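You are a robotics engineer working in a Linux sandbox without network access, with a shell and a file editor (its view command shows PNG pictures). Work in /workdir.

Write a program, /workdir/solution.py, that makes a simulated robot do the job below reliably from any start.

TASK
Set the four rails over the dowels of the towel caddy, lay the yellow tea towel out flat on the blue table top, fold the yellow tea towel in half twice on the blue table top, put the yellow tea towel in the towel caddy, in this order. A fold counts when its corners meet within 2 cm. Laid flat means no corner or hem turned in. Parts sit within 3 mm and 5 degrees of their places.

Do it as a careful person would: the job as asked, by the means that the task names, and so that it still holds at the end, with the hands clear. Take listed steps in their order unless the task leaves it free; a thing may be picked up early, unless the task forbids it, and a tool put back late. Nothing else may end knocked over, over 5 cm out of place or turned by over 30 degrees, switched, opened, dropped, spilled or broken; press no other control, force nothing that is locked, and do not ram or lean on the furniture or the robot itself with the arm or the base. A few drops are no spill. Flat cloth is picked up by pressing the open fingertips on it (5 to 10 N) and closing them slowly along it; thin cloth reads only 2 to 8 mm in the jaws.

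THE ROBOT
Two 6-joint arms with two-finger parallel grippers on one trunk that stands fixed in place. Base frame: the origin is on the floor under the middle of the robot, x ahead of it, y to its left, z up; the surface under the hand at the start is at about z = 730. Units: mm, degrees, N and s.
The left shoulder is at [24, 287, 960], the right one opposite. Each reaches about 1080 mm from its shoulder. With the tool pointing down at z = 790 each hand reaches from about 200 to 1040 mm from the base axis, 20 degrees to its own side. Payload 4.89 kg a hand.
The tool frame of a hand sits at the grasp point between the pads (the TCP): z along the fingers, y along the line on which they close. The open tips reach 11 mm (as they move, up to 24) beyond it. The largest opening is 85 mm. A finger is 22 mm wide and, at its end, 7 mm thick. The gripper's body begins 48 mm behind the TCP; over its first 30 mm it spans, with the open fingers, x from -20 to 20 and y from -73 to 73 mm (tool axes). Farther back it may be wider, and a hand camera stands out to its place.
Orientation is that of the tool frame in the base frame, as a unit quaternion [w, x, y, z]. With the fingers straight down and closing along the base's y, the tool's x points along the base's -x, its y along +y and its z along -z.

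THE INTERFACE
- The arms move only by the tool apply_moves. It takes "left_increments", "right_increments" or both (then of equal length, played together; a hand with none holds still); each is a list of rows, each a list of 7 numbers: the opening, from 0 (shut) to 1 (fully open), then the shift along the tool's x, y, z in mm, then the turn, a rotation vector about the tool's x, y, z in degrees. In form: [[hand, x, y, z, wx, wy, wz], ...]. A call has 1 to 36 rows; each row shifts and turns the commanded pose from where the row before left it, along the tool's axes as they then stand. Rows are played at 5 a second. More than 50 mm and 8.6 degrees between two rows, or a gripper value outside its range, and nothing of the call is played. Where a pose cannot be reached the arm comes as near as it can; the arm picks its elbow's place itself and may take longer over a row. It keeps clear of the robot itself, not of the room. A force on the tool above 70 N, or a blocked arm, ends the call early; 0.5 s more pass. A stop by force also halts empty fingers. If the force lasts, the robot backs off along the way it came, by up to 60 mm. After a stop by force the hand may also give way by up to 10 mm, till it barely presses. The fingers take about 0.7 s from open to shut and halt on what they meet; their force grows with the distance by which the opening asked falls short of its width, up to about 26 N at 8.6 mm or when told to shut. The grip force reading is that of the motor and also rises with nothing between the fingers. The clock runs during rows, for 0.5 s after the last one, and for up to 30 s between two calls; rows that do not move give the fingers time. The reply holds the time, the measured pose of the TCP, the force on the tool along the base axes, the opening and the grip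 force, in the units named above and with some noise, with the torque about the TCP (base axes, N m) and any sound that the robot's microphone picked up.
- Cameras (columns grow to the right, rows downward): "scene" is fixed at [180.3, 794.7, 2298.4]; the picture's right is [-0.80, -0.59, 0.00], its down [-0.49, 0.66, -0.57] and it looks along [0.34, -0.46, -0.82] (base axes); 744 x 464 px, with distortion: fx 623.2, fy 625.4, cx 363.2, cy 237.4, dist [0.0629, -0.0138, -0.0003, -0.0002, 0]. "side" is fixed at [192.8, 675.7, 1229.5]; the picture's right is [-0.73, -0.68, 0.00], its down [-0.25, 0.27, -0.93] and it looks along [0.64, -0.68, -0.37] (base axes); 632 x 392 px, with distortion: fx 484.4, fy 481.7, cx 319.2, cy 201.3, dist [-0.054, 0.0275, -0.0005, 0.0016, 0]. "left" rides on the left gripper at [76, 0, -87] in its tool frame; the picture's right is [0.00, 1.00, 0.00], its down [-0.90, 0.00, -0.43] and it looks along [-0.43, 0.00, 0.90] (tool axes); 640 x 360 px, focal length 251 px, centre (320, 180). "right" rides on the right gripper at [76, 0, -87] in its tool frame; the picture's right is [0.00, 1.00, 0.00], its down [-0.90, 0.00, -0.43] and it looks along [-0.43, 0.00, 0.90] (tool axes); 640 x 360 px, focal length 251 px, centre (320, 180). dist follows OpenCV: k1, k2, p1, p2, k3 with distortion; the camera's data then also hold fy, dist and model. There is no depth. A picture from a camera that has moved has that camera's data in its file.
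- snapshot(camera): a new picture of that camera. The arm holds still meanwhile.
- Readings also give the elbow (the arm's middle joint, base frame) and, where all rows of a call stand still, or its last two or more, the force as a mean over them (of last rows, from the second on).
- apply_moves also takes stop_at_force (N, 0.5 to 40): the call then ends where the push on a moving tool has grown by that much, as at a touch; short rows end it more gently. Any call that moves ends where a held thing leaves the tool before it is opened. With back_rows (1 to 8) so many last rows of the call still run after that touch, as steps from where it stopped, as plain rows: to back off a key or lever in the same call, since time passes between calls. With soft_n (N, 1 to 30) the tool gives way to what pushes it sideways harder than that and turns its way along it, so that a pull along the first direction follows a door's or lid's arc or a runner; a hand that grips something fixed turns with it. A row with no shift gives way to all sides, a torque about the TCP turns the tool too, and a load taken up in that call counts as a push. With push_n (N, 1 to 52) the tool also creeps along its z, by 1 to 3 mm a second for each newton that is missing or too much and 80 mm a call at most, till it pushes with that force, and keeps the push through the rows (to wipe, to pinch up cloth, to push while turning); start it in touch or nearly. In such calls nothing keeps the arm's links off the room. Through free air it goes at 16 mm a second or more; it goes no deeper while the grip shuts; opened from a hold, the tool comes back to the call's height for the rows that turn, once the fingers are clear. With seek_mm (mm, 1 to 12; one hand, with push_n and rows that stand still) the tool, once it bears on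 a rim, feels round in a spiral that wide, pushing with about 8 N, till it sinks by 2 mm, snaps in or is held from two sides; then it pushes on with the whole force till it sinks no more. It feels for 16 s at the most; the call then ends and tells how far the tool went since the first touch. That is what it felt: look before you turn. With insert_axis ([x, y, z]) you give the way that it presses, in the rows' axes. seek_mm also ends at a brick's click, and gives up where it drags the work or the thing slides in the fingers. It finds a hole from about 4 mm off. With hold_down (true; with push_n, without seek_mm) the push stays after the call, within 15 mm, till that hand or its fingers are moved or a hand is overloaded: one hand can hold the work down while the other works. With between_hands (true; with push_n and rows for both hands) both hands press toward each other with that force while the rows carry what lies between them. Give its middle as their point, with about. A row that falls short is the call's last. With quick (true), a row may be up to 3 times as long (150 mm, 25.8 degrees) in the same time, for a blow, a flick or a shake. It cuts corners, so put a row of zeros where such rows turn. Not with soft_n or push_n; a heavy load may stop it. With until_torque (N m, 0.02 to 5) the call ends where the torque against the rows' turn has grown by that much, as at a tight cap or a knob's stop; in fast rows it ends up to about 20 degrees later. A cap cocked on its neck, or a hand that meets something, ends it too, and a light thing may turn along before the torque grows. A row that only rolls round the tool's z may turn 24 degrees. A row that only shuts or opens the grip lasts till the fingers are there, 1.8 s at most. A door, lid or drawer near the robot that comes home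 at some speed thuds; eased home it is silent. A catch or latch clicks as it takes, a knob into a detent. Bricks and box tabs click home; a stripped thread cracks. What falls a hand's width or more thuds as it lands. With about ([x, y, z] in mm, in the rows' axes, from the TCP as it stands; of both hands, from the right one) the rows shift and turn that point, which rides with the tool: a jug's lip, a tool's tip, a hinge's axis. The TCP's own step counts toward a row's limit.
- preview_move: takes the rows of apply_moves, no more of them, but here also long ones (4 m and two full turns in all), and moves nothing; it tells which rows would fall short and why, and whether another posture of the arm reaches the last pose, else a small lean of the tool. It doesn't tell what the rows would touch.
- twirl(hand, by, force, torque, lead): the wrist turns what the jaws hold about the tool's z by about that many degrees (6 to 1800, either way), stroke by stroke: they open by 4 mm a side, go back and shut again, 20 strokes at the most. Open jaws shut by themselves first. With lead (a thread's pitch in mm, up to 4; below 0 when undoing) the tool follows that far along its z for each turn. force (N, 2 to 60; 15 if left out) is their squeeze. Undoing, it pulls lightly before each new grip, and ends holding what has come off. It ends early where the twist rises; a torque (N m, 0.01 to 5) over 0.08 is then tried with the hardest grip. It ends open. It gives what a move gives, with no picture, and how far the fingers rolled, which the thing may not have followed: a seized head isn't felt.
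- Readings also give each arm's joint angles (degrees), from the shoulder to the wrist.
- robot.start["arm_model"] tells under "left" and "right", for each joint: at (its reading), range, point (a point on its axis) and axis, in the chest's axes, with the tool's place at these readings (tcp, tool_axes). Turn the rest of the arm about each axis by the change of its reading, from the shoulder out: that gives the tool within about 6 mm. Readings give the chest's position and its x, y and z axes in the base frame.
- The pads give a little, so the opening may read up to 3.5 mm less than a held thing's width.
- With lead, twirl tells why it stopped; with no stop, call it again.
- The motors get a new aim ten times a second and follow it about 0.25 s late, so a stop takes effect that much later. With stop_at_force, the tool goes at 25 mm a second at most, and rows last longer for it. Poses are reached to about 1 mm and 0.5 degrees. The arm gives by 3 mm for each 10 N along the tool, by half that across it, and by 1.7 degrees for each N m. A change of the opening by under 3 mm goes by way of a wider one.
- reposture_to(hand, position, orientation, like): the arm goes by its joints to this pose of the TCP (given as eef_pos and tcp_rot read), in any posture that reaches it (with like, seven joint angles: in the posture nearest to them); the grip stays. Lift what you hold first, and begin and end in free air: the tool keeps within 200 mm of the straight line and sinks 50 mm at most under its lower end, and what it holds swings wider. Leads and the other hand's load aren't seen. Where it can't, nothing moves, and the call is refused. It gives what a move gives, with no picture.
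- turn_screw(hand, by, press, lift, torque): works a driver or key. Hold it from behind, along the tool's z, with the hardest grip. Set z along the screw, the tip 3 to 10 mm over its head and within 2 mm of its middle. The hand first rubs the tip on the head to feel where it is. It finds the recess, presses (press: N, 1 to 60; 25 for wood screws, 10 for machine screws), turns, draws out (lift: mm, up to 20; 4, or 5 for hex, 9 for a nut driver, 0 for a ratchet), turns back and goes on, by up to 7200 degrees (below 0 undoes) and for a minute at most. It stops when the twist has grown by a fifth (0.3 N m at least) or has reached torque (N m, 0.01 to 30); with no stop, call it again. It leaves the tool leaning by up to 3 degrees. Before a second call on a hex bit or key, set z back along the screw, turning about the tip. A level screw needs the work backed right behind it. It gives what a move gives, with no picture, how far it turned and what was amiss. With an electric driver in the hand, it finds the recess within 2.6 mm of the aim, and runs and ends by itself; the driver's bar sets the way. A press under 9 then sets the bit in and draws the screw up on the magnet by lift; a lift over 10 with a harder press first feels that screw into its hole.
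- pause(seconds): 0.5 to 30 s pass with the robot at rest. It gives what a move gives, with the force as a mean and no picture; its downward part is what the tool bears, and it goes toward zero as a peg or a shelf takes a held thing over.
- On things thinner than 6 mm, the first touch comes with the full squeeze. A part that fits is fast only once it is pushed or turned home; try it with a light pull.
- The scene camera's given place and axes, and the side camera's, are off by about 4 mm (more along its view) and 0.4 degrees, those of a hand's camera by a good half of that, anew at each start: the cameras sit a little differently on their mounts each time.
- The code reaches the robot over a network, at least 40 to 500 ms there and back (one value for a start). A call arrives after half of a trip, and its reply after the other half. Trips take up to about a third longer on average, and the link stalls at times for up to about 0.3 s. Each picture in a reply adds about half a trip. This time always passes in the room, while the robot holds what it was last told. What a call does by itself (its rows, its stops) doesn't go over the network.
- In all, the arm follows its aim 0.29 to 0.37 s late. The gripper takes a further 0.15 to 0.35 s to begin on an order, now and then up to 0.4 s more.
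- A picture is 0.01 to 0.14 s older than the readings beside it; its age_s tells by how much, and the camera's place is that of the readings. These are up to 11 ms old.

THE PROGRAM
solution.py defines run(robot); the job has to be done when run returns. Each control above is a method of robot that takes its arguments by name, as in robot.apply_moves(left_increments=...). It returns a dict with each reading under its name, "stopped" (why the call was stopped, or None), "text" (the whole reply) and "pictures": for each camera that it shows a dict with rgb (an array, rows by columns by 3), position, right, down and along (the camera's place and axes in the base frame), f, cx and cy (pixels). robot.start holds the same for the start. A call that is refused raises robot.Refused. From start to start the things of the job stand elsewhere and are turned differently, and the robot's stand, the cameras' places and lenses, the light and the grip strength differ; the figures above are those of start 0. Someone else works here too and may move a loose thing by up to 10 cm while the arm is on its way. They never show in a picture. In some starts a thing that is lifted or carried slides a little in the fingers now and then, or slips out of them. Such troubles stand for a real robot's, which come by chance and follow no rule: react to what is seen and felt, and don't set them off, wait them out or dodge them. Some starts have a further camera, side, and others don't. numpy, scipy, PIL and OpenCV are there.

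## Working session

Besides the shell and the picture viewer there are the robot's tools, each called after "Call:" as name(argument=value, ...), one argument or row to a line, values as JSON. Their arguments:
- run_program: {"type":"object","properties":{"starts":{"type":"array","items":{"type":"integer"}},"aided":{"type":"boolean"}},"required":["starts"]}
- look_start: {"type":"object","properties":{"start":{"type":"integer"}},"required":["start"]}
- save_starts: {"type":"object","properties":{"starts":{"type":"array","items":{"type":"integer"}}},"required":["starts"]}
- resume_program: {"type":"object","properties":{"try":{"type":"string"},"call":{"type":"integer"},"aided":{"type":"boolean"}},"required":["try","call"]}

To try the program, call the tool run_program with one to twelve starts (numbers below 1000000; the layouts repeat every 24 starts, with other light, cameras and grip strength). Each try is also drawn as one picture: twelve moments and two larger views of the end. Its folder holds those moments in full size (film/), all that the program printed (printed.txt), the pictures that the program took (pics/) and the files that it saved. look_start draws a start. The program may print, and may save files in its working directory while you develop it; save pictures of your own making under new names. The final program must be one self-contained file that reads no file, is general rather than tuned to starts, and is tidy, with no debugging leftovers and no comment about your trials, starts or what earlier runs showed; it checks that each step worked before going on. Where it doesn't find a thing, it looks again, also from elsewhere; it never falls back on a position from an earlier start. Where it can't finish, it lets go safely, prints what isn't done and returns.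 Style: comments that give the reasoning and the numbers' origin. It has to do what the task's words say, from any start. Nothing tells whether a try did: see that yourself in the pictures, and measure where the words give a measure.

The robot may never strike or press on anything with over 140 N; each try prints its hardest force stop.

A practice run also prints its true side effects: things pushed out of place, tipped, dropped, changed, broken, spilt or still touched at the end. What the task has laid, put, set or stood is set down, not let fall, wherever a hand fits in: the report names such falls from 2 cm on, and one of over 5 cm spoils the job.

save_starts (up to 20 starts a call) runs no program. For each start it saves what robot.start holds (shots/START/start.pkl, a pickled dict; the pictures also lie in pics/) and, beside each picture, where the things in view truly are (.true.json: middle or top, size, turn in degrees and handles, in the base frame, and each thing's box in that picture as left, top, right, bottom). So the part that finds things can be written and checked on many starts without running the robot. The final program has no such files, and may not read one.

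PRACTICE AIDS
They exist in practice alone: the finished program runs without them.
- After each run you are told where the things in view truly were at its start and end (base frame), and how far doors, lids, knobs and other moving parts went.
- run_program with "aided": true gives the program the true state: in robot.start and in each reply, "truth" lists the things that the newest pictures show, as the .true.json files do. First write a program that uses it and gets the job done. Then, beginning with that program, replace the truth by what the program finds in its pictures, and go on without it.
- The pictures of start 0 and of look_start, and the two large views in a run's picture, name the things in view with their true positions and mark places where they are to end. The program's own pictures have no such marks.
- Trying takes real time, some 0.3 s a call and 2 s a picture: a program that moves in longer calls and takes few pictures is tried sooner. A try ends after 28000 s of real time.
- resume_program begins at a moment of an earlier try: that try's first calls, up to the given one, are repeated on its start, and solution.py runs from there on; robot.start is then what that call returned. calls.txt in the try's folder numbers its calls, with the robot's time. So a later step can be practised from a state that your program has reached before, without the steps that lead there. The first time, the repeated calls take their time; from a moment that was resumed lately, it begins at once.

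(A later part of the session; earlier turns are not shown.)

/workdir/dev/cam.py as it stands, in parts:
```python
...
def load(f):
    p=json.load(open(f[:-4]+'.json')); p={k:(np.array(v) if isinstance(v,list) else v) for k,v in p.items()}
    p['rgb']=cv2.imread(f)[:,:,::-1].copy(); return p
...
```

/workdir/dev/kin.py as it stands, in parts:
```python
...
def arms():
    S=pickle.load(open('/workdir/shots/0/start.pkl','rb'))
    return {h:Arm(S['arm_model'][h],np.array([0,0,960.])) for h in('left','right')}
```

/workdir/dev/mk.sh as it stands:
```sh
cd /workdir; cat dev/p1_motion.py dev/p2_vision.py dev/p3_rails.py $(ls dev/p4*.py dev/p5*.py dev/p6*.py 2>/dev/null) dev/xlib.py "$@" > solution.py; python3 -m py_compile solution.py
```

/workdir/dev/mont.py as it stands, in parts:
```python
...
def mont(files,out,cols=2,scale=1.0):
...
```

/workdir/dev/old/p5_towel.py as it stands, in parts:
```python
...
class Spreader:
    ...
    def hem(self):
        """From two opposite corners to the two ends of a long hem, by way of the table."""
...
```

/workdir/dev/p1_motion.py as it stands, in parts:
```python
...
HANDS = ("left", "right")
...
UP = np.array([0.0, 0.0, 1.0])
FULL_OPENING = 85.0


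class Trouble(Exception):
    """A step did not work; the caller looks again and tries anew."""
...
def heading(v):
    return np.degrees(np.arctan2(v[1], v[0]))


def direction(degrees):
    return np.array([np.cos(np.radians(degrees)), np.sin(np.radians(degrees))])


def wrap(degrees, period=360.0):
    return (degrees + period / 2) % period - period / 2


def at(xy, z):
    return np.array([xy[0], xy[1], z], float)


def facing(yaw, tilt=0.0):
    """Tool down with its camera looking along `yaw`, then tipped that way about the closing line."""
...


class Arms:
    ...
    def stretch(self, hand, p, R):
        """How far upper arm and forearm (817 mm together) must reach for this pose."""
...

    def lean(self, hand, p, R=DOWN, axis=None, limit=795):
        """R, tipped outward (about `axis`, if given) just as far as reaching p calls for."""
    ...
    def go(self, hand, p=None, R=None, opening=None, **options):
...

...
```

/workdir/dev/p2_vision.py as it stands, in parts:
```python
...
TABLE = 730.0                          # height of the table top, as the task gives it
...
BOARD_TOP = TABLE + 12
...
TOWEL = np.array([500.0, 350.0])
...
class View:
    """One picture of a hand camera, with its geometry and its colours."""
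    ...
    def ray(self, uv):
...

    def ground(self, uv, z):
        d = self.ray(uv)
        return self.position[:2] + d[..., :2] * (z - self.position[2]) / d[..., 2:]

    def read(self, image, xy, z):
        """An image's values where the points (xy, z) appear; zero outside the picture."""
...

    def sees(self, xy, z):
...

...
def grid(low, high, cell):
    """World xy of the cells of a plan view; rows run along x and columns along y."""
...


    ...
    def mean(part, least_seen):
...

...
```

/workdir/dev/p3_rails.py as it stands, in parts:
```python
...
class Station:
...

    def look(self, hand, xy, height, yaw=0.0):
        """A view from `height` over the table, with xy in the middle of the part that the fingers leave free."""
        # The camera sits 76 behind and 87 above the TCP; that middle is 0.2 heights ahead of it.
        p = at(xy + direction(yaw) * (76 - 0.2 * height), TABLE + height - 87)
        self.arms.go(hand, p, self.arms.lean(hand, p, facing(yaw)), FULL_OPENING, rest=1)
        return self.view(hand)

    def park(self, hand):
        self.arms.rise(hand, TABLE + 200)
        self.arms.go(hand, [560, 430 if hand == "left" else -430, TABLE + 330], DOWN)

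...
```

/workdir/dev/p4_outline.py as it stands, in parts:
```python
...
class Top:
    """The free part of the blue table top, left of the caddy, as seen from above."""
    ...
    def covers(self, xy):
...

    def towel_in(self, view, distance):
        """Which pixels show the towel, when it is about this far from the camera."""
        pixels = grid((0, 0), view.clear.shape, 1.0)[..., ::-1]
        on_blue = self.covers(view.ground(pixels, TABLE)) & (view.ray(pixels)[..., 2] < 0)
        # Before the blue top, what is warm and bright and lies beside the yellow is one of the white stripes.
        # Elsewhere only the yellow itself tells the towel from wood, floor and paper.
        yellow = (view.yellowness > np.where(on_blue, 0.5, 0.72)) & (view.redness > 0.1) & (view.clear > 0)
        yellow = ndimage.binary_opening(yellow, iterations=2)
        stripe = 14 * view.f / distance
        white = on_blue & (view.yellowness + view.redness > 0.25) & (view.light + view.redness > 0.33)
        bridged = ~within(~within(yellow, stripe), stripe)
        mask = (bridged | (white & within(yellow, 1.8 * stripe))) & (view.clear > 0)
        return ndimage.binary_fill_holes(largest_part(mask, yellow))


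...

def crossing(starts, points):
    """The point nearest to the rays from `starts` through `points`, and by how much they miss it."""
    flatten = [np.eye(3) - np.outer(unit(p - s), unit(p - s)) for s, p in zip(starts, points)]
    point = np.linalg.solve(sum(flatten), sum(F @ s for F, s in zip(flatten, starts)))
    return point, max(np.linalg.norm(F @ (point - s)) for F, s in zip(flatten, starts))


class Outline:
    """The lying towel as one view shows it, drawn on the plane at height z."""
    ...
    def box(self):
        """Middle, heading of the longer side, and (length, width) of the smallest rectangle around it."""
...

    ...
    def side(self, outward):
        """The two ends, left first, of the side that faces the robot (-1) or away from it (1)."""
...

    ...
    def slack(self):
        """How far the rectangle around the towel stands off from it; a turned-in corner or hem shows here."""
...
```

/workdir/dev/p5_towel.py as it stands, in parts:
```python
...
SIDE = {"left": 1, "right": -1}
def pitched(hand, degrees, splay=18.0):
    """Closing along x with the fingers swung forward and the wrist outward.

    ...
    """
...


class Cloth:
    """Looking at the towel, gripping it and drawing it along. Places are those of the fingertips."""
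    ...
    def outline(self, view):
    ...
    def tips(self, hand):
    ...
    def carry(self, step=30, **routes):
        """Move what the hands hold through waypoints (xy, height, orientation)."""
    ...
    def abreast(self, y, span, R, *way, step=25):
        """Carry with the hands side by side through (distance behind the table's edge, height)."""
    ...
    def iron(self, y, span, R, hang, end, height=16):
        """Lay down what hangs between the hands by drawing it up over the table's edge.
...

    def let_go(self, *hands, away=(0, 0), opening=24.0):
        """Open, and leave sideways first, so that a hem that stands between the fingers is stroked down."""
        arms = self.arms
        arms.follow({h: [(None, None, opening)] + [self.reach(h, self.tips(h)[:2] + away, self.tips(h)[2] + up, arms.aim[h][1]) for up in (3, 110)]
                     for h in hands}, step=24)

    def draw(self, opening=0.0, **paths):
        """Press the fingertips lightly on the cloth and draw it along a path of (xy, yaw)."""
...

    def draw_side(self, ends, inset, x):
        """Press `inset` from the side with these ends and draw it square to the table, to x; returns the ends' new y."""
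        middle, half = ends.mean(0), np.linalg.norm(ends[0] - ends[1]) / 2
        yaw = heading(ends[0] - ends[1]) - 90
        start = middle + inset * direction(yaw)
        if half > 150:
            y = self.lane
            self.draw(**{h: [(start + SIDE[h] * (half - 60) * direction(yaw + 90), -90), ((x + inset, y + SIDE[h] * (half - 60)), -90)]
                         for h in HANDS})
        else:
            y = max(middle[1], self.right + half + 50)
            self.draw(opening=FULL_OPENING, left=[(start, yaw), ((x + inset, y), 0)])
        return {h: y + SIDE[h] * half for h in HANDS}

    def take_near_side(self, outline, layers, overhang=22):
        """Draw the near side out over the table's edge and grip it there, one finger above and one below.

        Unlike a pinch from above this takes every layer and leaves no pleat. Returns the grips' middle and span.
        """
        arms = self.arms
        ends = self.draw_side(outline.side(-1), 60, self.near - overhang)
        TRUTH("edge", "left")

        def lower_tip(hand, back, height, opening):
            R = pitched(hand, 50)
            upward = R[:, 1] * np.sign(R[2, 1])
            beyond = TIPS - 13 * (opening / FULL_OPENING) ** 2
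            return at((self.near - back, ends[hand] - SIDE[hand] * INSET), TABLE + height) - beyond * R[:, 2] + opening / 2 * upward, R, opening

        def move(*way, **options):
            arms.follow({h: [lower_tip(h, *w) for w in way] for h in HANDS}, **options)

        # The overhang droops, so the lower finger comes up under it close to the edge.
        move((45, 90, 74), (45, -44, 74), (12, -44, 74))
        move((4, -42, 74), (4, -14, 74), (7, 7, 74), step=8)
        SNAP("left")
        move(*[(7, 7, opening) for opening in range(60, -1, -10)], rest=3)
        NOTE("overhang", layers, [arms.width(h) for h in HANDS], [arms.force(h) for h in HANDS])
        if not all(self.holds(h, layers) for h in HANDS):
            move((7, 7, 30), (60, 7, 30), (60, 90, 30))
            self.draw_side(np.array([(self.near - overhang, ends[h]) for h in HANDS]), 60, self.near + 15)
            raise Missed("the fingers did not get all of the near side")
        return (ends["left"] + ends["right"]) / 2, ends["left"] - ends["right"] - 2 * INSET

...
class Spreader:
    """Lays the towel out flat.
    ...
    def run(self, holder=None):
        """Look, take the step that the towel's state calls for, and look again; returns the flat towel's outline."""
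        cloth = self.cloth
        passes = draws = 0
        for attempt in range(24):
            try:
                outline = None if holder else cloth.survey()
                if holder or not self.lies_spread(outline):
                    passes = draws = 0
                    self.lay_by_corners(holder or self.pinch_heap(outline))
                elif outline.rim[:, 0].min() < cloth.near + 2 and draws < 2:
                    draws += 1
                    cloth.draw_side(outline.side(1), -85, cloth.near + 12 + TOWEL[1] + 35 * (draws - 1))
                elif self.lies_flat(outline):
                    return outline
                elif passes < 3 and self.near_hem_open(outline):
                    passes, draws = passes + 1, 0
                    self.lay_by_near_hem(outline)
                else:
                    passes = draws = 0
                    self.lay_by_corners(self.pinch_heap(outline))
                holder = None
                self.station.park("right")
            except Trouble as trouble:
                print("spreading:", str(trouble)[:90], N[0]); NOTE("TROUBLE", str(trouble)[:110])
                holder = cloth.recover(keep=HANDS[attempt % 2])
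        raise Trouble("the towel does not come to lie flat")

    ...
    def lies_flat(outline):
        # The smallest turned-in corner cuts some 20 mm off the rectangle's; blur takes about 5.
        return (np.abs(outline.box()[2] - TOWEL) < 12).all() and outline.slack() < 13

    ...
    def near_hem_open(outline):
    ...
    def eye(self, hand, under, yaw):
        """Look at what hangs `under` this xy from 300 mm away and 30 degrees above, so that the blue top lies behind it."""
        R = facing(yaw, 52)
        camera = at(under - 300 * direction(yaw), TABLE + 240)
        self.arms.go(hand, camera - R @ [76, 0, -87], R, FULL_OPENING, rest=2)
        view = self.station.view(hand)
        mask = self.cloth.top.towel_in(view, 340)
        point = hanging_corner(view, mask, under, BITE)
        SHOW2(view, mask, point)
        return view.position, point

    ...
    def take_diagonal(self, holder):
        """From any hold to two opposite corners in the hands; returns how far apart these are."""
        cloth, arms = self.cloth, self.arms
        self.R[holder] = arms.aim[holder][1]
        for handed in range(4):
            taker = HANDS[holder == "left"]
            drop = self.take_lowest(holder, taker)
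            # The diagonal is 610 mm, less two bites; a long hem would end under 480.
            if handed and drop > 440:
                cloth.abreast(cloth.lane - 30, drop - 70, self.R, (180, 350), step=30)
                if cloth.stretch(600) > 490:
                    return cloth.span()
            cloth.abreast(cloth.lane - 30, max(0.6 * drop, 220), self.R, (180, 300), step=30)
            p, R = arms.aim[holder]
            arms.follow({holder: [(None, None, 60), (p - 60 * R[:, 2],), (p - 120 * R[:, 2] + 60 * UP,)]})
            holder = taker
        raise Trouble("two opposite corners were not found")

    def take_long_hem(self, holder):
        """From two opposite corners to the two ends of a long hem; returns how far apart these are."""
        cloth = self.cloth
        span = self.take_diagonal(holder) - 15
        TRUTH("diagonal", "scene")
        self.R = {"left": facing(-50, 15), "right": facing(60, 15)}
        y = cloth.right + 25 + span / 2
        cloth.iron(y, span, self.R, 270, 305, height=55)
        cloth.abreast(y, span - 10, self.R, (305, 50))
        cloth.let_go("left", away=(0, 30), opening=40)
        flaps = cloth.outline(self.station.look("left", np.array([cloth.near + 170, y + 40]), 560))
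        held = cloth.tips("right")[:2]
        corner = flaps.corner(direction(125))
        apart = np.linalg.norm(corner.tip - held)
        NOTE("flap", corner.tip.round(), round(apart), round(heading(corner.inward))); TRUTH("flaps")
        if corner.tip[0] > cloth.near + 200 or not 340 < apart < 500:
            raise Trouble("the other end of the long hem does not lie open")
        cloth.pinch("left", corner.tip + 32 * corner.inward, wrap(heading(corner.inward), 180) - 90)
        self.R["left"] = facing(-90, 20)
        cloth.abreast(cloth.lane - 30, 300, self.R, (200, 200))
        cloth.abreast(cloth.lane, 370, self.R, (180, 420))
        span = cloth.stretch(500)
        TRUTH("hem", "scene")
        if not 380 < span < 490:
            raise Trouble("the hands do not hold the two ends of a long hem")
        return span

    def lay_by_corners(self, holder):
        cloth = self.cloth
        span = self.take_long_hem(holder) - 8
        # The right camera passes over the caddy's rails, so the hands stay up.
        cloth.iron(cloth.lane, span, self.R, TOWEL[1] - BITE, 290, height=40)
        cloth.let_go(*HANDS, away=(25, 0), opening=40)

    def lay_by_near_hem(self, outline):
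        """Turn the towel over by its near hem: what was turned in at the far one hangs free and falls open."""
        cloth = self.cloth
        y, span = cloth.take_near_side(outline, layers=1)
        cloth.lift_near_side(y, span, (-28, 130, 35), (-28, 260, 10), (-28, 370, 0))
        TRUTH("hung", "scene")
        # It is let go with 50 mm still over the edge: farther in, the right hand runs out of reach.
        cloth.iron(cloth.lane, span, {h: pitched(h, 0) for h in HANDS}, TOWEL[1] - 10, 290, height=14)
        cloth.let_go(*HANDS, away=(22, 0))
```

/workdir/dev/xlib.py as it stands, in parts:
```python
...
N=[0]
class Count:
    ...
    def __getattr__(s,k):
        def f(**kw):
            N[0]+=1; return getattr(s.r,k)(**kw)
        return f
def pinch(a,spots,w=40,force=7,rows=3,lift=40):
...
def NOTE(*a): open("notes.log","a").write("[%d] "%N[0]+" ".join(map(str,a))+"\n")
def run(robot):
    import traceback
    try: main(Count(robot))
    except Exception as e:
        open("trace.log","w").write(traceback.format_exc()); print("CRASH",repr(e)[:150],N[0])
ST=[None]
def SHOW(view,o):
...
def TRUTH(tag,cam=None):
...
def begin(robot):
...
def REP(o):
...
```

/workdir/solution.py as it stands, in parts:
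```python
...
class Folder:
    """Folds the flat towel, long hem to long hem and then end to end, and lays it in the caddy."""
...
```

```bash
cd /workdir; python3 - <<'P'
def sub(f,a,b):
    s=open(f).read(); assert s.count(a)==1,(f,a,s.count(a)); open(f,'w').write(s.replace(a,b))
f='dev/p3_rails.py'
s=open(f).read()
a=s.index("    def look(self"); b=s.index("    def park")
s=s[:a]+'''    def look(self, hand, xy, height, yaw=0.0, tilt=0.0):
        """A view from `height` over the table, with xy in the middle of the part that the fingers leave free."""
        # With the tool pointing down, that middle is 11.3 degrees ahead of the vertical.
        R = facing(yaw, tilt)
        p = at(xy - direction(yaw) * height * np.tan(np.radians(11.3 + tilt)), TABLE + height) - R @ CAMERA
        self.arms.go(hand, p, self.arms.lean(hand, p, R), FULL_OPENING, rest=1 + (tilt > 0))
        return self.view(hand)

'''+s[b:]
open(f,'w').write(s)
sub('dev/p1_motion.py',"FULL_OPENING = 85.0\n","FULL_OPENING = 85.0\nCAMERA = np.array([76.0, 0.0, -87.0])  # a hand camera's place in its tool frame\n")
sub('dev/p2_vision.py',"        return self.position[:2] + d[..., :2] * (z - self.position[2]) / d[..., 2:]","        return self.position[:2] + d[..., :2] * (z - self.position[2]) / np.minimum(d[..., 2:], -1e-3)")
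f='dev/p4_outline.py'
sub(f,"self.covers(view.ground(pixels, TABLE)) & (view.ray(pixels)[..., 2] < 0)","self.covers(view.ground(pixels, TABLE))")
sub(f,'''        white = on_blue & (view.yellowness + view.redness > 0.25) & (view.light + view.redness > 0.33)
''','''        white = on_blue & (view.yellowness + view.redness > 0.25) & (view.light + view.redness > np.where(view.yellowness > 0.45, 0, 0.2))
''')
sub(f,'''def crossing(''','''def stripe_slant(view, xy, radius):
    """Near 1 if the stripes around xy run from near left to far right, near -1 if they run the other way."""
    plan = grid(xy - radius, xy + radius, 1.5)
    stripes = view.read(view.yellowness, plan, TABLE + 6)
    cloth = ndimage.binary_erosion(view.sees(plan, TABLE + 6) & (view.read(view.redness, plan, TABLE + 6) > 0.15), iterations=4)
    dx, dy = (ndimage.gaussian_filter(stripes, 2.0, order=o)[cloth] for o in ((1, 0), (0, 1)))
    return 2 * dx @ dy / (dx @ dx + dy @ dy + 1e-9)


def crossing(''')
f='dev/p5_towel.py'
sub(f,'''        R = facing(yaw, 52)
        camera = at(under - 300 * direction(yaw), TABLE + 240)
        self.arms.go(hand, camera - R @ [76, 0, -87], R, FULL_OPENING, rest=2)
        view = self.station.view(hand)
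''','''        view = self.station.look(hand, under + 178 * direction(yaw), 240, yaw, tilt=52)
''')
sub(f,'''    def let_go(self, *hands, away=(0, 0), opening=24.0):''','''    def let_go(self, *hands, away=(0, 0), rise=3.0, opening=24.0):''')
sub(f,"for up in (3, 110)]","for up in (rise, 110)]")
s=open(f).read()
a=s.index("    def draw_side("); b=s.index("    def take_near_side")
s=s[:a]+'''    def draw_side(self, ends, inset, x, both_hands=False):
        """Press `inset` from the side with these ends and draw it square to the table, to x; returns the ends' new y."""
        middle, half = ends.mean(0), np.linalg.norm(ends[0] - ends[1]) / 2
        yaw = heading(ends[0] - ends[1]) - 90
        start = middle + inset * direction(yaw)
        y = self.lane if half > 150 else max(middle[1], self.right + half + 50)
        if both_hands:
            self.draw(**{h: [(start + SIDE[h] * (half - 60) * direction(yaw + 90), -90), ((x + inset, y + SIDE[h] * (half - 60)), -90)]
                         for h in HANDS})
        else:
            self.draw(opening=FULL_OPENING, left=[(start, yaw), ((x + inset, y), 0)])
        return {h: y + SIDE[h] * half for h in HANDS}

'''+s[b:]
a=s.index("    def take_long_hem("); b=s.index("    def lay_by_corners")
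s=s[:a]+'''    def take_long_hem(self, holder):
        """From two opposite corners to the two ends of a long hem; returns how far apart these are."""
        cloth = self.cloth
        span = self.take_diagonal(holder) - 15
        TRUTH("diagonal", "scene")
        self.R = {"left": facing(-50, 30), "right": facing(60, 15)}
        y = cloth.right + 25 + span / 2
        cloth.iron(y, span, self.R, 270, 290, height=55)
        # Two flaps now lie one on the other, tips toward the robot. The upper one must be lifted: the lower
        # one would take the other along, draped over its hem. The stripes in the middle tell which is which.
        middle = np.array([cloth.near + 205, y])
        cloth.carry(left=[((cloth.near + 290, y + span / 2 - 45), 140, facing(-100, 45))])
        view = self.station.view("left")
        slant = stripe_slant(view, middle, 45)
        SHOW3(view, middle)
        keeper, taker = HANDS if slant > 0 else HANDS[::-1]
        self.R["left"] = facing(-90, 20)
        cloth.abreast(y, span - 10, self.R, (290, 50))
        cloth.let_go(taker, away=(0, 20 * SIDE[taker]), opening=40)
        spot = np.array([cloth.near + 120, y + SIDE[taker] * 100])
        view = self.station.look(taker, spot, 420, *((0, 0) if taker == "left" else (35, 15)))
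        corner = cloth.outline(view).corner(direction(180 - 25 * SIDE[taker]))
        apart = np.linalg.norm(corner.tip - cloth.tips(keeper)[:2])
        NOTE("flap slant", round(slant, 2), round(stripe_slant(view, middle, 45), 2), taker, corner.tip.round(), round(apart), round(heading(corner.inward))); TRUTH("flaps")
        if corner.tip[0] > cloth.near + 200 or not 340 < apart < 510:
            raise Trouble("the other end of the long hem does not lie open")
        cloth.pinch(taker, corner.tip + 32 * corner.inward, wrap(heading(corner.inward), 180) - 90)
        self.R[taker] = pitched(taker, 0)
        cloth.abreast(cloth.lane, 300, self.R, (200, 200))
        cloth.abreast(cloth.lane, 370, self.R, (180, 420))
        span = cloth.stretch(500)
        TRUTH("hem", "scene")
        if not 380 < span < 490:
            raise Trouble("the hands do not hold the two ends of a long hem")
        return span

'''+s[b:]
open(f,'w').write(s)
sub(f,"ends = self.draw_side(outline.side(-1), 60, self.near - overhang)","ends = self.draw_side(outline.side(-1), 60, self.near - overhang, both_hands=layers == 1)")
sub(f,"cloth.draw_side(outline.side(1), -85, cloth.near + 12 + TOWEL[1] + 35 * (draws - 1))","cloth.draw_side(outline.side(1), -70, cloth.near + TOWEL[1] + 5 + 14 * draws)")
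sub(f,"TOWEL[1] - 10, 290, height=14)\n        cloth.let_go(*HANDS, away=(22, 0))","TOWEL[1] - 10, 275, height=17)\n        cloth.let_go(*HANDS, away=(42, 0), rise=-2, opening=20)")
sub(f,"elif passes < 3 and self.near_hem_open(outline):","elif passes < (3 if outline.box()[2][0] > TOWEL[0] - 22 else 1) and self.near_hem_open(outline):")
sub(f,"        self.R[holder] = arms.aim[holder][1]\n","        self.R[holder] = arms.aim[holder][1]\n")
sub('dev/xlib.py',"            N[0]+=1; return getattr(s.r,k)(**kw)\n","            N[0]+=1; r=getattr(s.r,k)(**kw)\n            if r.get('time',0)>LIMIT[0]: NOTE('END'); raise Stop()\n            return r\n")
sub('dev/xlib.py',"N=[0]\n","N=[0]; LIMIT=[1e9]\nclass Stop(Exception): pass\n")
sub('dev/xlib.py',"    except Exception as e:\n","    except Stop: pass\n    except Exception as e:\n")
P
cat >> dev/xlib.py <<'P'
def SHOW3(view,m):
    plan=grid(m-150,m+150,1.5); img=np.stack([view.read(view.rgb[...,k],plan,TABLE+6) for k in (2,1,0)],-1).astype(np.uint8)
    cv2.rectangle(img,(70,70),(130,130),(0,0,255),1); cv2.imwrite("s%04d.png"%N[0],img[::-1,::-1])
P
cat > dev/ex23.py <<'P'
def main(robot):
    LIMIT[0]=520
    st=begin(robot); c=Cloth(st); sp=Spreader(c)
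    o=sp.run(); NOTE('FLAT',st.arms.now['time'])
    Folder(c).run(o); st.park('left')
    v=st.look('right',st.caddy[:2],450); o=Outline(v,c.top,BOARD_TOP+6); SHOW(v,o); REP(o); NOTE('DONE',st.arms.now['time'])
P
sh dev/mk.sh dev/ex23.py
cat > /tmp/t.py <<'P'
import sys,json,cv2,numpy as np,glob,re
sys.path.insert(0,'/workdir'); import os; os.chdir('/tmp')
import solution as S
def pic(p):
    d=json.load(open(p[:-3]+'json')); d['rgb']=cv2.imread(p)[...,::-1]; return d
for st,y0 in ((1,99),(14,49),(0,-1)):
    fs=sorted(glob.glob(f'/workdir/runs/042_start{st}/pics/*_left.png'))[1:]
    v0=S.View(pic(fs[0])); top=S.Top(v0,np.array([785,y0+320]),y0)
    for f in fs[1:]:
        d=pic(f)
        if abs(d['position'][2]-1330)>15: continue
        v=S.View(d,table_colour=v0.table_colour); o=S.Outline(v,top)
        if o.area>0.9*175000: print(st,f[-12:-9],o.box()[2].round(),round(o.area/175000,2),round(o.slack(),1),round(o.rim[:,0].min()),round(top.near))
P
python3 /tmp/t.py
```

```text
1 123 [493. 358.] 0.98 17.7 578 587
1 133 [494. 361.] 0.99 11.8 614 587
1 193 [498. 359.] 1.0 8.1 590 587
1 208 [489. 362.] 0.97 21.9 600 587
1 237 [497. 358.] 0.99 19.6 574 587
1 247 [496. 361.] 1.0 7.9 604 587
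1 276 [496. 359.] 0.99 12.5 582 587
1 286 [495. 361.] 1.0 10.1 610 587
14 272 [495. 349.] 0.91 46.3 581 587
14 282 [489. 353.] 0.92 44.4 594 587
0 306 [458. 362.] 0.92 8.8 590 587
```

```bash
cd /workdir; sed -i 's/outline.slack() < 13/outline.slack() < 16/' dev/p5_towel.py; sh dev/mk.sh dev/ex23.py
```

```text
(no output)
```

Call:
run_program(
  starts=[0,1,2,3,4,6,11,14],
  aided=true,
)

```text
start 0: the program ran to its end; ended at 523 s after 244 calls; force stops 0; side effects: none; picture: runs/043_start0/film.png
truly, at the start (base frame, mm): caddy rail middle [716.0, -274.0, 750.0], turned -1.0 degrees; caddy rail middle [779.0, -322.0, 750.0], turned -6.0 degrees; caddy rail middle [769.0, -376.0, 750.0], turned -2.0 degrees; caddy rail middle [830.0, -499.0, 750.0], turned -11.0 degrees; yellow tea towel middle [858.0, 268.0, 754.0], its own corners [[905.0, 352.0, 733.0], [953.0, 243.0, 733.0], [889.0, 237.0, 793.0], [831.0, 342.0, 754.0]], 21% lying open; blue table top top [860.0, 10.0, 730.0], turned -90.0 degrees; towel caddy top [785.0, -125.0, 742.0], turned -90.0 degrees; towel caddy middle [785.0, -125.0, 743.0], turned -90.0 degrees
truly, at the end (base frame, mm): caddy rail middle [716.0, -274.0, 750.0], turned -1.0 degrees; caddy rail middle [779.0, -322.0, 750.0], turned -6.0 degrees; caddy rail middle [769.0, -376.0, 750.0], turned -2.0 degrees; caddy rail middle [830.0, -499.0, 750.0], turned -11.0 degrees; yellow tea towel middle [754.0, 187.0, 733.0], its own corners [[871.0, 276.0, 732.0], [869.0, 274.0, 734.0], [846.0, 274.0, 739.0], [874.0, 273.0, 731.0]], 26% lying open; blue table top top [860.0, 10.0, 730.0], turned -90.0 degrees; towel caddy top [785.0, -125.0, 742.0], turned -90.0 degrees; towel caddy middle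 [785.0, -125.0, 743.0], turned -90.0 degrees
spreading: the hanging corner could not be gripped 79
spreading: the hanging corner could not be gripped 122

start 1: the program ran to its end; ended at 522 s after 249 calls; force stops 0; side effects: tc towel is still touched; picture: runs/043_start1/film.png
truly, at the start (base frame, mm): caddy rail middle [797.0, -193.0, 750.0], turned 0.0 degrees; caddy rail middle [757.0, -230.0, 750.0], turned -2.0 degrees; caddy rail middle [775.0, -413.0, 750.0], turned -39.0 degrees; caddy rail middle [794.0, -295.0, 750.0], turned -1.0 degrees; yellow tea towel middle [823.0, 409.0, 753.0], its own corners [[873.0, 494.0, 731.0], [917.0, 377.0, 732.0], [849.0, 350.0, 805.0], [769.0, 504.0, 731.0]], 23% lying open; blue table top top [860.0, 110.0, 730.0], turned -90.0 degrees; towel caddy top [785.0, -25.0, 742.0], turned -90.0 degrees; towel caddy middle [785.0, -25.0, 743.0], turned -90.0 degrees
truly, at the end (base frame, mm): caddy rail middle [797.0, -193.0, 750.0], turned 0.0 degrees; caddy rail middle [757.0, -230.0, 750.0], turned -2.0 degrees; caddy rail middle [775.0, -413.0, 750.0], turned -39.0 degrees; caddy rail middle [794.0, -295.0, 750.0], turned -1.0 degrees; yellow tea towel middle [761.0, 344.0, 1037.0], its own corners [[773.0, 167.0, 1029.0], [807.0, 566.0, 981.0], [755.0, 546.0, 1096.0], [782.0, 154.0, 987.0]], 23% lying open; blue table top top [860.0, 110.0, 730.0], turned -90.0 degrees; towel caddy top [785.0, -25.0, 742.0], turned -90.0 degrees; towel caddy middle [785.0, -25.0, 743.0], turned -90.0 degrees
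spreading: the hanging corner could not be gripped 193

start 2: the program ran to its end; ended at 521 s after 238 calls; force stops 0; side effects: tc towel is still touched; picture: runs/043_start2/film.png
truly, at the start (base frame, mm): caddy rail middle [828.0, -200.0, 750.0], turned -1.0 degrees; caddy rail middle [716.0, -438.0, 750.0], turned 167.0 degrees; caddy rail middle [762.0, -257.0, 750.0], turned -10.0 degrees; caddy rail middle [782.0, -336.0, 750.0], turned 168.0 degrees; yellow tea towel middle [746.0, 408.0, 753.0], its own corners [[792.0, 498.0, 731.0], [849.0, 373.0, 732.0], [791.0, 370.0, 792.0], [696.0, 488.0, 734.0]], 22% lying open; blue table top top [860.0, 110.0, 730.0], turned -90.0 degrees; towel caddy top [785.0, -25.0, 742.0], turned -90.0 degrees; towel caddy middle [785.0, -25.0, 743.0], turned -90.0 degrees
truly, at the end (base frame, mm): caddy rail middle [828.0, -200.0, 750.0], turned -1.0 degrees; caddy rail middle [716.0, -438.0, 750.0], turned 167.0 degrees; caddy rail middle [762.0, -257.0, 750.0], turned -10.0 degrees; caddy rail middle [782.0, -336.0, 750.0], turned 168.0 degrees; yellow tea towel middle [846.0, 404.0, 743.0], its own corners [[874.0, 692.0, 802.0], [697.0, 311.0, 737.0], [841.0, 100.0, 737.0], [685.0, 513.0, 732.0]], 42% lying open; blue table top top [860.0, 110.0, 730.0], turned -90.0 degrees; towel caddy top [785.0, -25.0, 742.0], turned -90.0 degrees; towel caddy middle [785.0, -25.0, 743.0], turned -90.0 degrees; caddy leaflet middle [1045.0, -59.0, 870.0], turned -89.0 degrees

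start 3: the program ran to its end; ended at 526 s after 239 calls; force stops 0; side effects: tc towel is still touched; picture: runs/043_start3/film.png
truly, at the start (base frame, mm): caddy rail middle [764.0, -191.0, 750.0], turned 4.0 degrees; caddy rail middle [722.0, -240.0, 750.0], turned 4.0 degrees; caddy rail middle [755.0, -308.0, 750.0], turned 2.0 degrees; caddy rail middle [826.0, -392.0, 750.0], turned 24.0 degrees; yellow tea towel middle [740.0, 403.0, 752.0], its own corners [[803.0, 478.0, 731.0], [820.0, 350.0, 732.0], [771.0, 357.0, 791.0], [727.0, 498.0, 736.0]], 21% lying open; blue table top top [860.0, 110.0, 730.0], turned -90.0 degrees; towel caddy top [785.0, -25.0, 742.0], turned -90.0 degrees; towel caddy middle [785.0, -25.0, 743.0], turned -90.0 degrees
truly, at the end (base frame, mm): caddy rail middle [764.0, -191.0, 750.0], turned 4.0 degrees; caddy rail middle [722.0, -240.0, 750.0], turned 4.0 degrees; caddy rail middle [755.0, -308.0, 750.0], turned 2.0 degrees; caddy rail middle [826.0, -392.0, 750.0], turned 24.0 degrees; yellow tea towel middle [748.0, 394.0, 742.0], its own corners [[856.0, 600.0, 769.0], [854.0, 157.0, 781.0], [605.0, 135.0, 731.0], [566.0, 620.0, 746.0]], 82% lying open; blue table top top [860.0, 110.0, 730.0], turned -90.0 degrees; towel caddy top [785.0, -25.0, 742.0], turned -90.0 degrees; towel caddy middle [785.0, -25.0, 743.0], turned -90.0 degrees; caddy leaflet middle [1044.0, -80.0, 870.0], turned -90.0 degrees
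spreading: the other end of the long hem does not lie open 49

start 4: the program ran to its end; ended at 522 s after 237 calls; force stops 0; side effects: none; picture: runs/043_start4/film.png
truly, at the start (base frame, mm): caddy rail middle [730.0, -300.0, 750.0], turned -1.0 degrees; caddy rail middle [717.0, -342.0, 750.0], turned -2.0 degrees; caddy rail middle [775.0, -382.0, 750.0], turned 0.0 degrees; caddy rail middle [799.0, -450.0, 750.0], turned 9.0 degrees; yellow tea towel middle [811.0, 307.0, 754.0], its own corners [[887.0, 383.0, 731.0], [885.0, 245.0, 731.0], [824.0, 245.0, 803.0], [783.0, 405.0, 731.0]], 22% lying open; blue table top top [860.0, 10.0, 730.0], turned -90.0 degrees; towel caddy top [785.0, -125.0, 742.0], turned -90.0 degrees; towel caddy middle [785.0, -125.0, 743.0], turned -90.0 degrees
truly, at the end (base frame, mm): caddy rail middle [730.0, -300.0, 750.0], turned -1.0 degrees; caddy rail middle [717.0, -342.0, 750.0], turned -2.0 degrees; caddy rail middle [775.0, -382.0, 750.0], turned 0.0 degrees; caddy rail middle [799.0, -450.0, 750.0], turned 9.0 degrees; yellow tea towel middle [792.0, -136.0, 745.0], its own corners [[915.0, -212.0, 744.0], [905.0, -226.0, 743.0], [905.0, -226.0, 746.0], [913.0, -212.0, 743.0]], 27% lying open; blue table top top [860.0, 10.0, 730.0], turned -90.0 degrees; towel caddy top [785.0, -125.0, 742.0], turned -90.0 degrees; towel caddy middle [785.0, -125.0, 743.0], turned -90.0 degrees; caddy leaflet middle [1044.0, -180.0, 870.0], turned -90.0 degrees

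start 6: the program ran to its end; ended at 522 s after 231 calls; force stops 0; side effects: tc towel is still touched; picture: runs/043_start6/film.png
truly, at the start (base frame, mm): caddy rail middle [724.0, -284.0, 750.0], turned 1.0 degrees; caddy rail middle [775.0, -337.0, 750.0], turned -6.0 degrees; caddy rail middle [831.0, -519.0, 750.0], turned -16.0 degrees; caddy rail middle [728.0, -422.0, 750.0], turned -179.0 degrees; yellow tea towel middle [826.0, 244.0, 753.0], its own corners [[912.0, 294.0, 731.0], [894.0, 168.0, 732.0], [830.0, 199.0, 795.0], [841.0, 345.0, 747.0]], 22% lying open; blue table top top [860.0, 10.0, 730.0], turned -90.0 degrees; towel caddy top [785.0, -125.0, 742.0], turned -90.0 degrees
truly, at the end (base frame, mm): caddy rail middle [724.0, -284.0, 750.0], turned 1.0 degrees; caddy rail middle [775.0, -337.0, 750.0], turned -6.0 degrees; caddy rail middle [831.0, -519.0, 750.0], turned -16.0 degrees; caddy rail middle [728.0, -422.0, 750.0], turned -179.0 degrees; yellow tea towel middle [789.0, 294.0, 732.0], its own corners [[630.0, 43.0, 731.0], [632.0, 539.0, 731.0], [949.0, 545.0, 731.0], [945.0, 46.0, 733.0]], 91% lying open; blue table top top [860.0, 10.0, 730.0], turned -90.0 degrees; towel caddy top [785.0, -125.0, 742.0], turned -90.0 degrees; towel caddy middle [785.0, -125.0, 743.0], turned -90.0 degrees; caddy leaflet middle [1044.0, -180.0, 870.0], turned -90.0 degrees

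start 11: the program ran to its end; ended at 523 s after 258 calls; force stops 1, the hardest at 86 N; side effects: none; picture: runs/043_start11/film.png
truly, at the start (base frame, mm): caddy rail middle [723.0, -421.0, 750.0], turned -7.0 degrees; caddy rail middle [873.0, -634.0, 750.0], turned 171.0 degrees; caddy rail middle [803.0, -486.0, 750.0], turned -1.0 degrees; caddy rail middle [881.0, -564.0, 750.0], turned 8.0 degrees; yellow tea towel middle [815.0, 99.0, 753.0], its own corners [[890.0, 170.0, 731.0], [897.0, 36.0, 732.0], [846.0, 59.0, 768.0], [785.0, 203.0, 731.0]], 25% lying open; blue table top top [860.0, -90.0, 730.0], turned -90.0 degrees; towel caddy top [785.0, -225.0, 742.0], turned -90.0 degrees; tea towel middle [350.0, -968.0, 915.0], its own corners [[192.0, -843.0, 913.0], [193.0, -848.0, 915.0], [200.0, -847.0, 916.0], [205.0, -847.0, 918.0]], 26% lying open
truly, at the end (base frame, mm): caddy rail middle [723.0, -421.0, 750.0], turned -7.0 degrees; caddy rail middle [873.0, -634.0, 750.0], turned 171.0 degrees; caddy rail middle [803.0, -486.0, 750.0], turned -1.0 degrees; caddy rail middle [881.0, -564.0, 750.0], turned 8.0 degrees; yellow tea towel middle [720.0, 191.0, 732.0], its own corners [[832.0, 433.0, 733.0], [732.0, -36.0, 733.0], [571.0, -58.0, 718.0], [566.0, 433.0, 720.0]], 76% lying open; blue table top top [860.0, -90.0, 730.0], turned -90.0 degrees; towel caddy top [785.0, -225.0, 742.0], turned -90.0 degrees; towel caddy middle [785.0, -225.0, 743.0], turned -90.0 degrees
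spreading: stopped in row 9 (left hand): the force on the tool passed its limit at 86 N (the readings 75
spreading: the towel is not to be seen 91
spreading: the towel is not to be seen 105
spreading: the towel is not to be seen 119
spreading: the towel is not to be seen 133
spreading: the towel is not to be seen 147
spreading: the towel is not to be seen 161
spreading: the towel is not to be seen 175
spreading: the towel is not to be seen 189
spreading: the towel is not to be seen 203
spreading: the towel is not to be seen 217
spreading: the towel is not to be seen 231
spreading: the towel is not to be seen 245

start 14: the program ran to its end; ended at 522 s after 224 calls; force stops 0; side effects: none; picture: runs/043_start14/film.png
truly, at the start (base frame, mm): caddy rail middle [783.0, -230.0, 750.0], turned -3.0 degrees; caddy rail middle [821.0, -294.0, 750.0], turned 0.0 degrees; caddy rail middle [733.0, -340.0, 750.0], turned 2.0 degrees; caddy rail middle [899.0, -432.0, 750.0], turned 0.0 degrees; yellow tea towel middle [842.0, 313.0, 755.0], its own corners [[890.0, 410.0, 731.0], [937.0, 268.0, 734.0], [863.0, 299.0, 782.0], [744.0, 413.0, 731.0]], 22% lying open; blue table top top [860.0, 60.0, 730.0], turned -90.0 degrees; towel caddy top [785.0, -75.0, 742.0], turned -90.0 degrees; towel caddy middle [785.0, -75.0, 743.0], turned -90.0 degrees
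truly, at the end (base frame, mm): caddy rail middle [783.0, -230.0, 750.0], turned -3.0 degrees; caddy rail middle [821.0, -294.0, 750.0], turned 0.0 degrees; caddy rail middle [733.0, -340.0, 750.0], turned 2.0 degrees; caddy rail middle [899.0, -432.0, 750.0], turned 0.0 degrees; yellow tea towel middle [701.0, 334.0, 724.0], its own corners [[877.0, 94.0, 731.0], [872.0, 579.0, 731.0], [583.0, 574.0, 669.0], [581.0, 88.0, 673.0]], 83% lying open; blue table top top [860.0, 60.0, 730.0], turned -90.0 degrees; towel caddy top [785.0, -75.0, 742.0], turned -90.0 degrees; towel caddy middle [785.0, -75.0, 743.0], turned -90.0 degrees; caddy leaflet middle [1049.0, -117.0, 870.0], turned -89.0 degrees
```

```bash
cd /workdir; cat > dev/s.sh <<'P'
# compact notes of latest run
cd /workdir; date; n=$(ls -d runs/* | tail -1 | cut -c1-8)
for d in ${n}_*; do echo "== $d"; grep -E "${1:-flap slant|SEEN|TROUBLE|FLAT|STEP|MISSED|overhang|DONE|END|TRUE hem}" $d/notes.log | sed -E 's/\[array.*//; s/box \[[^]]*\]//; s/TRUE hem \[\[.*\]\] [0-9.]+ [0-9.]+/hem/' | cut -c1-${3:-110} | tail -${2:-30}; [ -f $d/trace.log ] && tail -7 $d/trace.log | cut -c1-110; done
P
sh dev/s.sh
```

```text
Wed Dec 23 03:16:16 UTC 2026
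== runs/043_start0
[10] SEEN  50.9 [224. 212.] area 0.2 slack 52.7 xmin 752 hem 148 7
[79] TROUBLE the hanging corner could not be gripped
[122] TROUBLE the hanging corner could not be gripped
[177] flap slant 0.02 -0.22 right [735. 195.] 357 19
[185] hem [293, 486, 308, 428]
[192] SEEN  90.5 [490. 355.] area 0.96 slack 15.1 xmin 582 hem 486 8
[200] SEEN  89.1 [489. 356.] area 0.97 slack 11.7 xmin 596 hem 474 5
[200] FLAT 387.8
[200] STEP first_fold
[215] SEEN  90.8 [489. 189.] area 0.5 slack 13.9 xmin 608 hem 482 13
[215] STEP swing_strip
[224] SEEN  1.3 [493. 185.] area 0.5 slack 15.7 xmin 615 hem 168 1
[224] STEP second_fold
[233] overhang 2 [3.6, 3.4] 
[243] SEEN  2.6 [249. 185.] area 0.25 slack 13.2 xmin 627 hem 176 2
[243] STEP swing_packet
[244] END
== runs/043_start1
[10] SEEN  31.2 [236. 224.] area 0.23 slack 58.8 xmin 696 hem 136 22
[53] flap slant 0.04 -0.31 right [737. 290.] 386 12
[61] hem [318, 488, 283, 455]
[67] SEEN  93.1 [499. 319.] area 0.85 slack 23.5 xmin 582 hem 489 13
[75] SEEN  94.1 [491. 320.] area 0.84 slack 29.2 xmin 629 hem 457 6
[85] overhang 1 [2.1, 1.6] 
[93] SEEN  90.0 [490. 296.] area 0.79 slack 10.5 xmin 581 hem 490 11
[101] SEEN  90.7 [494. 360.] area 0.97 slack 14.2 xmin 584 hem 470 8
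[109] SEEN  90.4 [494. 363.] area 0.98 slack 18.0 xmin 608 hem 459 7
[119] overhang 1 [2.1, 1.8] 
[127] SEEN  89.6 [493. 308.] area 0.83 slack 11.9 xmin 584 hem 490 8
[135] SEEN  88.6 [485. 359.] area 0.97 slack 9.3 xmin 591 hem 474 3
[145] overhang 1 [1.7, 1.8] 
[153] SEEN  90.9 [495. 314.] area 0.84 slack 18.3 xmin 579 hem 495 11
[161] SEEN  90.4 [494. 361.] area 0.97 slack 17.6 xmin 584 hem 467 6
[169] SEEN  91.3 [495. 363.] area 0.98 slack 21.8 xmin 608 hem 456 10
[193] TROUBLE the hanging corner could not be gripped
[249] END
== runs/043_start11
[10] SEEN  2.9 [248. 238.] area 0.25 slack 71.6 xmin 678 hem 136 19
[52] flap slant -0.25 -0.46 left [657. 318.] 446 -19
[60] hem [303, 445, 163, 461]
[67] SEEN  101.5 [500. 305.] area 0.78 slack 30.1 xmin 594 hem 492 10
[75] TROUBLE stopped in row 9 (left hand): the force on the tool passed its limit at 86 N (the readings are fr
[91] TROUBLE the towel is not to be seen
[105] TROUBLE the towel is not to be seen
[119] TROUBLE the towel is not to be seen
[133] TROUBLE the towel is not to be seen
[147] TROUBLE the towel is not to be seen
[161] TROUBLE the towel is not to be seen
[175] TROUBLE the towel is not to be seen
[189] TROUBLE the towel is not to be seen
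[203] TROUBLE the towel is not to be seen
[217] TROUBLE the towel is not to be seen
[231] TROUBLE the towel is not to be seen
[245] TROUBLE the towel is not to be seen
[258] END
== runs/043_start14
[10] SEEN  5.3 [230. 216.] area 0.21 slack 46.6 xmin 732 hem 150 11
[50] flap slant -0.19 0.32 left [672. 484.] 456 -18
[58] hem [308, 455, 295, 295]
[65] SEEN  91.8 [486. 314.] area 0.46 slack 261.6 xmin 586 hem 85 9
[137] flap slant -0.19 0.8 left [658. 488.] 467 -25
[145] hem [240, 320, 308, 454]
[152] SEEN  93.4 [490. 298.] area 0.44 slack 216.2 xmin 589 hem 477 51
[188] flap slant -0.07 0.84 left [654. 478.] 459 -18
[196] hem [288, 489, 293, 452]
[202] SEEN  92.6 [502. 315.] area 0.87 slack 14.3 xmin 588 hem 486 6
[210] SEEN  89.0 [495. 317.] area 0.86 slack 18.5 xmin 637 hem 468 3
[220] overhang 1 [1.2, 2.4] 
[224] END
== runs/043_start2
[10] SEEN  46.0 [223. 221.] area 0.21 slack 54.8 xmin 623 hem 170 14
[49] flap slant -0.78 -0.57 left [697. 506.] 415 -16
[57] hem [295, 454, 296, 494]
[64] SEEN  90.0 [490. 301.] area 0.82 slack 37.0 xmin 587 hem 486 7
[74] overhang 1 [2.0, 1.5] 
[82] SEEN  88.6 [493. 308.] area 0.83 slack 21.7 xmin 578 hem 486 9
[90] SEEN  87.7 [495. 365.] area 0.96 slack 28.2 xmin 574 hem 453 11
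[98] SEEN  88.2 [494. 364.] area 0.97 slack 18.6 xmin 605 hem 455 9
[108] overhang 1 [2.0, 2.0] 
[116] SEEN  87.3 [488. 312.] area 0.8 slack 31.6 xmin 578 hem 480 9
[124] SEEN  90.0 [495. 358.] area 0.98 slack 20.0 xmin 584 hem 474 5
[132] SEEN  90.6 [494. 359.] area 0.98 slack 19.8 xmin 608 hem 468 4
[142] overhang 1 [1.6, 2.2] 
[150] SEEN  90.4 [491. 294.] area 0.8 slack 10.8 xmin 578 hem 483 10
[158] SEEN  89.0 [495. 364.] area 0.97 slack 20.3 xmin 580 hem 461 9
[166] SEEN  89.3 [494. 363.] area 0.97 slack 19.1 xmin 607 hem 456 11
[238] END
== runs/043_start3
[10] SEEN  129.5 [225. 220.] area 0.21 slack 49.5 xmin 628 hem 75 4
[49] flap slant 0.05 -0.66 right [673. 470.] 281 21
[49] TROUBLE the other end of the long hem does not lie open
[89] flap slant 0.19 -0.49 right [702. 294.] 390 10
[97] hem [292, 301, 283, 454]
[104] SEEN  84.0 [491. 306.] area 0.41 slack 230.8 xmin 589 hem 534 59
[159] flap slant 0.02 -0.89 right [667. 314.] 385 8
[167] hem [283, 425, 295, 271]
[174] SEEN  88.0 [478. 308.] area 0.41 slack 256.3 xmin 583 hem 531 29
[230] flap slant -0.41 -0.07 left [721. 551.] 449 -20
[238] hem [296, 449, 274, 477]
[239] END
== runs/043_start4
[12] SEEN  32.0 [228. 223.] area 0.22 slack 53.8 xmin 693 hem 138 16
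[69] flap slant -0.01 0.07 left [643. 410.] 447 -17
[77] hem [223, 452, 291, 453]
[84] SEEN  93.9 [492. 304.] area 0.82 slack 24.8 xmin 591 hem 486 11
[94] overhang 1 [2.6, 2.5] 
[102] SEEN  90.3 [491. 311.] area 0.84 slack 10.9 xmin 579 hem 486 11
[110] SEEN  89.8 [495. 361.] area 0.98 slack 17.5 xmin 588 hem 468 5
[120] overhang 1 [2.1, 1.6] 
[128] SEEN  89.1 [497. 310.] area 0.83 slack 16.4 xmin 579 hem 495 10
[136] SEEN  89.4 [498. 360.] area 0.99 slack 21.1 xmin 586 hem 473 4
[144] SEEN  89.3 [495. 360.] area 0.99 slack 17.4 xmin 607 hem 471 5
[154] overhang 1 [2.1, 2.0] 
[162] SEEN  90.0 [496. 328.] area 0.88 slack 12.1 xmin 577 hem 495 10
[170] SEEN  90.0 [495. 358.] area 0.98 slack 10.8 xmin 588 hem 474 4
[170] FLAT 349.0
[170] STEP first_fold
[185] SEEN  90.0 [500. 184.] area 0.5 slack 11.4 xmin 606 hem 488 10
[185] STEP swing_strip
[194] SEEN  1.1 [496. 184.] area 0.5 slack 10.7 xmin 603 hem 176 5
[194] STEP second_fold
[203] overhang 2 [2.9, 2.8] 
[213] SEEN  180.0 [242. 194.] area 0.26 slack 13.8 xmin 636 hem 174 3
[213] STEP swing_packet
[221] SEEN  178.8 [247. 197.] area 0.26 slack 15.6 xmin 612 hem 185 3
[221] STEP stow
[230] overhang 4 [3.9, 4.8] 
[237] END
== runs/043_start6
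[12] SEEN  85.1 [235. 220.] area 0.22 slack 54.8 xmin 709 hem 147 19
[58] flap slant -0.3 0.71 left [675. 436.] 450 -16
[66] hem [295, 469, 322, 283]
[72] SEEN  97.1 [477. 315.] area 0.46 slack 210.5 xmin 589 hem 500 52
[107] flap slant -0.16 -0.46 left [706. 413.] 417 -14
[115] hem [293, 462, 313, 469]
[122] SEEN  93.5 [501. 323.] area 0.88 slack 14.3 xmin 573 hem 475 8
[130] SEEN  91.2 [501. 323.] area 0.89 slack 21.5 xmin 621 hem 476 2
[140] overhang 1 [1.9, 1.5] 
[148] SEEN  90.3 [494. 297.] area 0.81 slack 15.4 xmin 577 hem 486 11
[156] SEEN  90.0 [498. 358.] area 0.99 slack 21.8 xmin 589 hem 467 2
[166] overhang 1 [1.5, 2.0] 
[174] SEEN  90.0 [496. 297.] area 0.79 slack 12.0 xmin 577 hem 495 12
[182] SEEN  89.2 [495. 360.] area 0.99 slack 17.8 xmin 582 hem 476 8
[190] SEEN  88.6 [497. 362.] area 1.0 slack 15.8 xmin 600 hem 473 5
[200] overhang 1 [1.6, 1.7] 
[208] SEEN  90.5 [499. 295.] area 0.8 slack 13.5 xmin 579 hem 497 10
[216] SEEN  89.8 [498. 359.] area 0.99 slack 12.3 xmin 585 hem 477 3
[224] SEEN  89.2 [498. 362.] area 1.0 slack 12.9 xmin 606 hem 474 6
[224] FLAT 495.0
[224] STEP first_fold
[231] END
```

```bash
cd /workdir; grep -E " (6[89]|7[0-9]|8[0-9]) *([a-zA-Z].*)?$" runs/043_start11/moves.log | cut -c1-170 | head -34; sed -n 78,92p runs/043_start11/calls.txt | tr '\n' ';'; python3 - <<'P'
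import cv2,sys,glob
sys.path.insert(0,'dev'); from mont import mont
ims=[]
for d in sorted(glob.glob('runs/043_*')):
    for f in sorted(glob.glob(d+'/s0*.png')):
        i=cv2.imread(f); cv2.putText(i,d.split('start')[1]+':'+f[-7:-4],(3,18),0,0.6,(0,255,0),2); ims.append(i)
mont(ims,'/tmp/m.jpg',7,0.95)
P
```

```text
left [665.7 344.8 784. ] [667.2, 346.6, 785.0] [-0.2, -0.4, 0.0] 0.2 28.0 167.4 68 
right [748.5 -18.2 784. ] [749.3, -19.1, 785.4] [0.4, 0.2, 0.8] 0.3 28.0 167.4 68 
left [665.7 344.8 729. ] [666.4, 346.4, 755.1] [-1.2, -0.2, 1.6] 0.2 28.6 169.9 69 stopped in row 7 (left hand): the force on the tool changed by as much
right [748.5 -18.2 729. ] [749.4, -18.9, 755.3] [0.7, -0.3, 0.3] 0.3 28.2 172.4 70 stopped in row 8 (right hand): the force on the tool changed by as muc
left [627.4 377.1 755.1] [628.3, 376.2, 755.3] [-0.5, 0.0, 5.0] 0.2 27.8 175.2 71 
right [627.4   4.7 755.3] [626.9, 5.2, 755.0] [0.6, -0.1, 3.0] 0.3 28.5 175.2 71 
left [627.4 377.1 844. ] [626.9, 377.7, 842.4] [0.2, 0.2, -0.1] 0.2 28.5 176.5 72 
right [627.4   4.7 844. ] [628.6, 5.5, 843.1] [0.6, -0.2, -0.9] 0.3 28.1 176.5 72 
left [590.8 423.5 723. ] [589.8, 423.5, 721.0] [0.2, -0.2, -0.3] 73.6 0.0 180.2 74 
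right [590.8 -41.6 723. ] [591.0, -43.7, 722.2] [-0.5, 0.2, 0.8] 74.1 0.0 180.2 74 
left [595.8 423.5 774. ] [596.4, 423.4, 766.0] [-0.6, -0.7, 0.7] 85.1 0.3 182.8 75 stopped in row 9 (left hand): the force on the tool passed its limit a
right [595.8 -41.6 774. ] [598.7, -41.6, 740.3] [-5.0, -1.1, -18.0] 76.2 5.5 182.8 75 stopped in row 9 (left hand): the force on the tool passed its limit a
left [552.3 442.2 812. ] [554.4, 442.1, 789.6] [-0.1, 0.8, -1.3] 74.5 0.1 184.4 76 
left [552.3 442.2 930. ] [555.5, 444.2, 908.9] [-0.2, 0.3, -0.3] 74.5 0.0 186.0 77 
left [552.3 442.2 930. ] [555.3, 443.5, 908.6] [0.2, -0.4, 0.4] 74.5 0.1 187.1 78 
left [ 560.  430. 1060.] [564.2, 431.7, 1037.5] [0.5, 0.6, -0.5] 74.5 0.0 190.6 79 
right [555.  -60.1 787.1] [555.6, -60.0, 789.7] [-0.7, 0.9, -0.9] 74.3 0.0 192.2 80 
right [555.  -60.1 930. ] [555.4, -60.1, 931.7] [0.0, 0.7, 0.3] 74.3 0.1 193.8 81 
right [555.  -60.1 930. ] [555.5, -59.9, 931.5] [0.2, 0.6, -0.4] 74.3 0.1 194.9 82 
right [ 560. -430. 1060.] [559.4, -428.8, 1063.2] [0.9, -0.2, 0.3] 74.3 0.0 198.4 83 
left [ 735.5  190.9 1243. ] [742.8, 195.6, 1220.8] [-0.9, -0.7, 0.1] 85.2 0.0 201.3 84 
left [ 779.4  106.8 1203. ] [787.2, 110.8, 1180.6] [-0.2, -0.2, -0.9] 85.2 0.0 205.5 86 
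left [ 779.4  354.8 1243. ] [786.8, 359.7, 1218.1] [0.5, 0.0, 0.4] 85.2 0.0 208.6 88 
78 187.1 s apply_moves;79 190.6 s apply_moves;80 192.2 s apply_moves;81 193.8 s apply_moves;82 194.9 s apply_moves;83 198.4 s apply_moves;84 201.3 s apply_moves;85 201.7 s snapshot;86 205.5 s apply_moves;87 205.8 s snapshot;88 208.6 s apply_moves;89 208.9 s snapshot;90 212.8 s apply_moves;91 213.2 s snapshot;92 215.2 s apply_moves;
```

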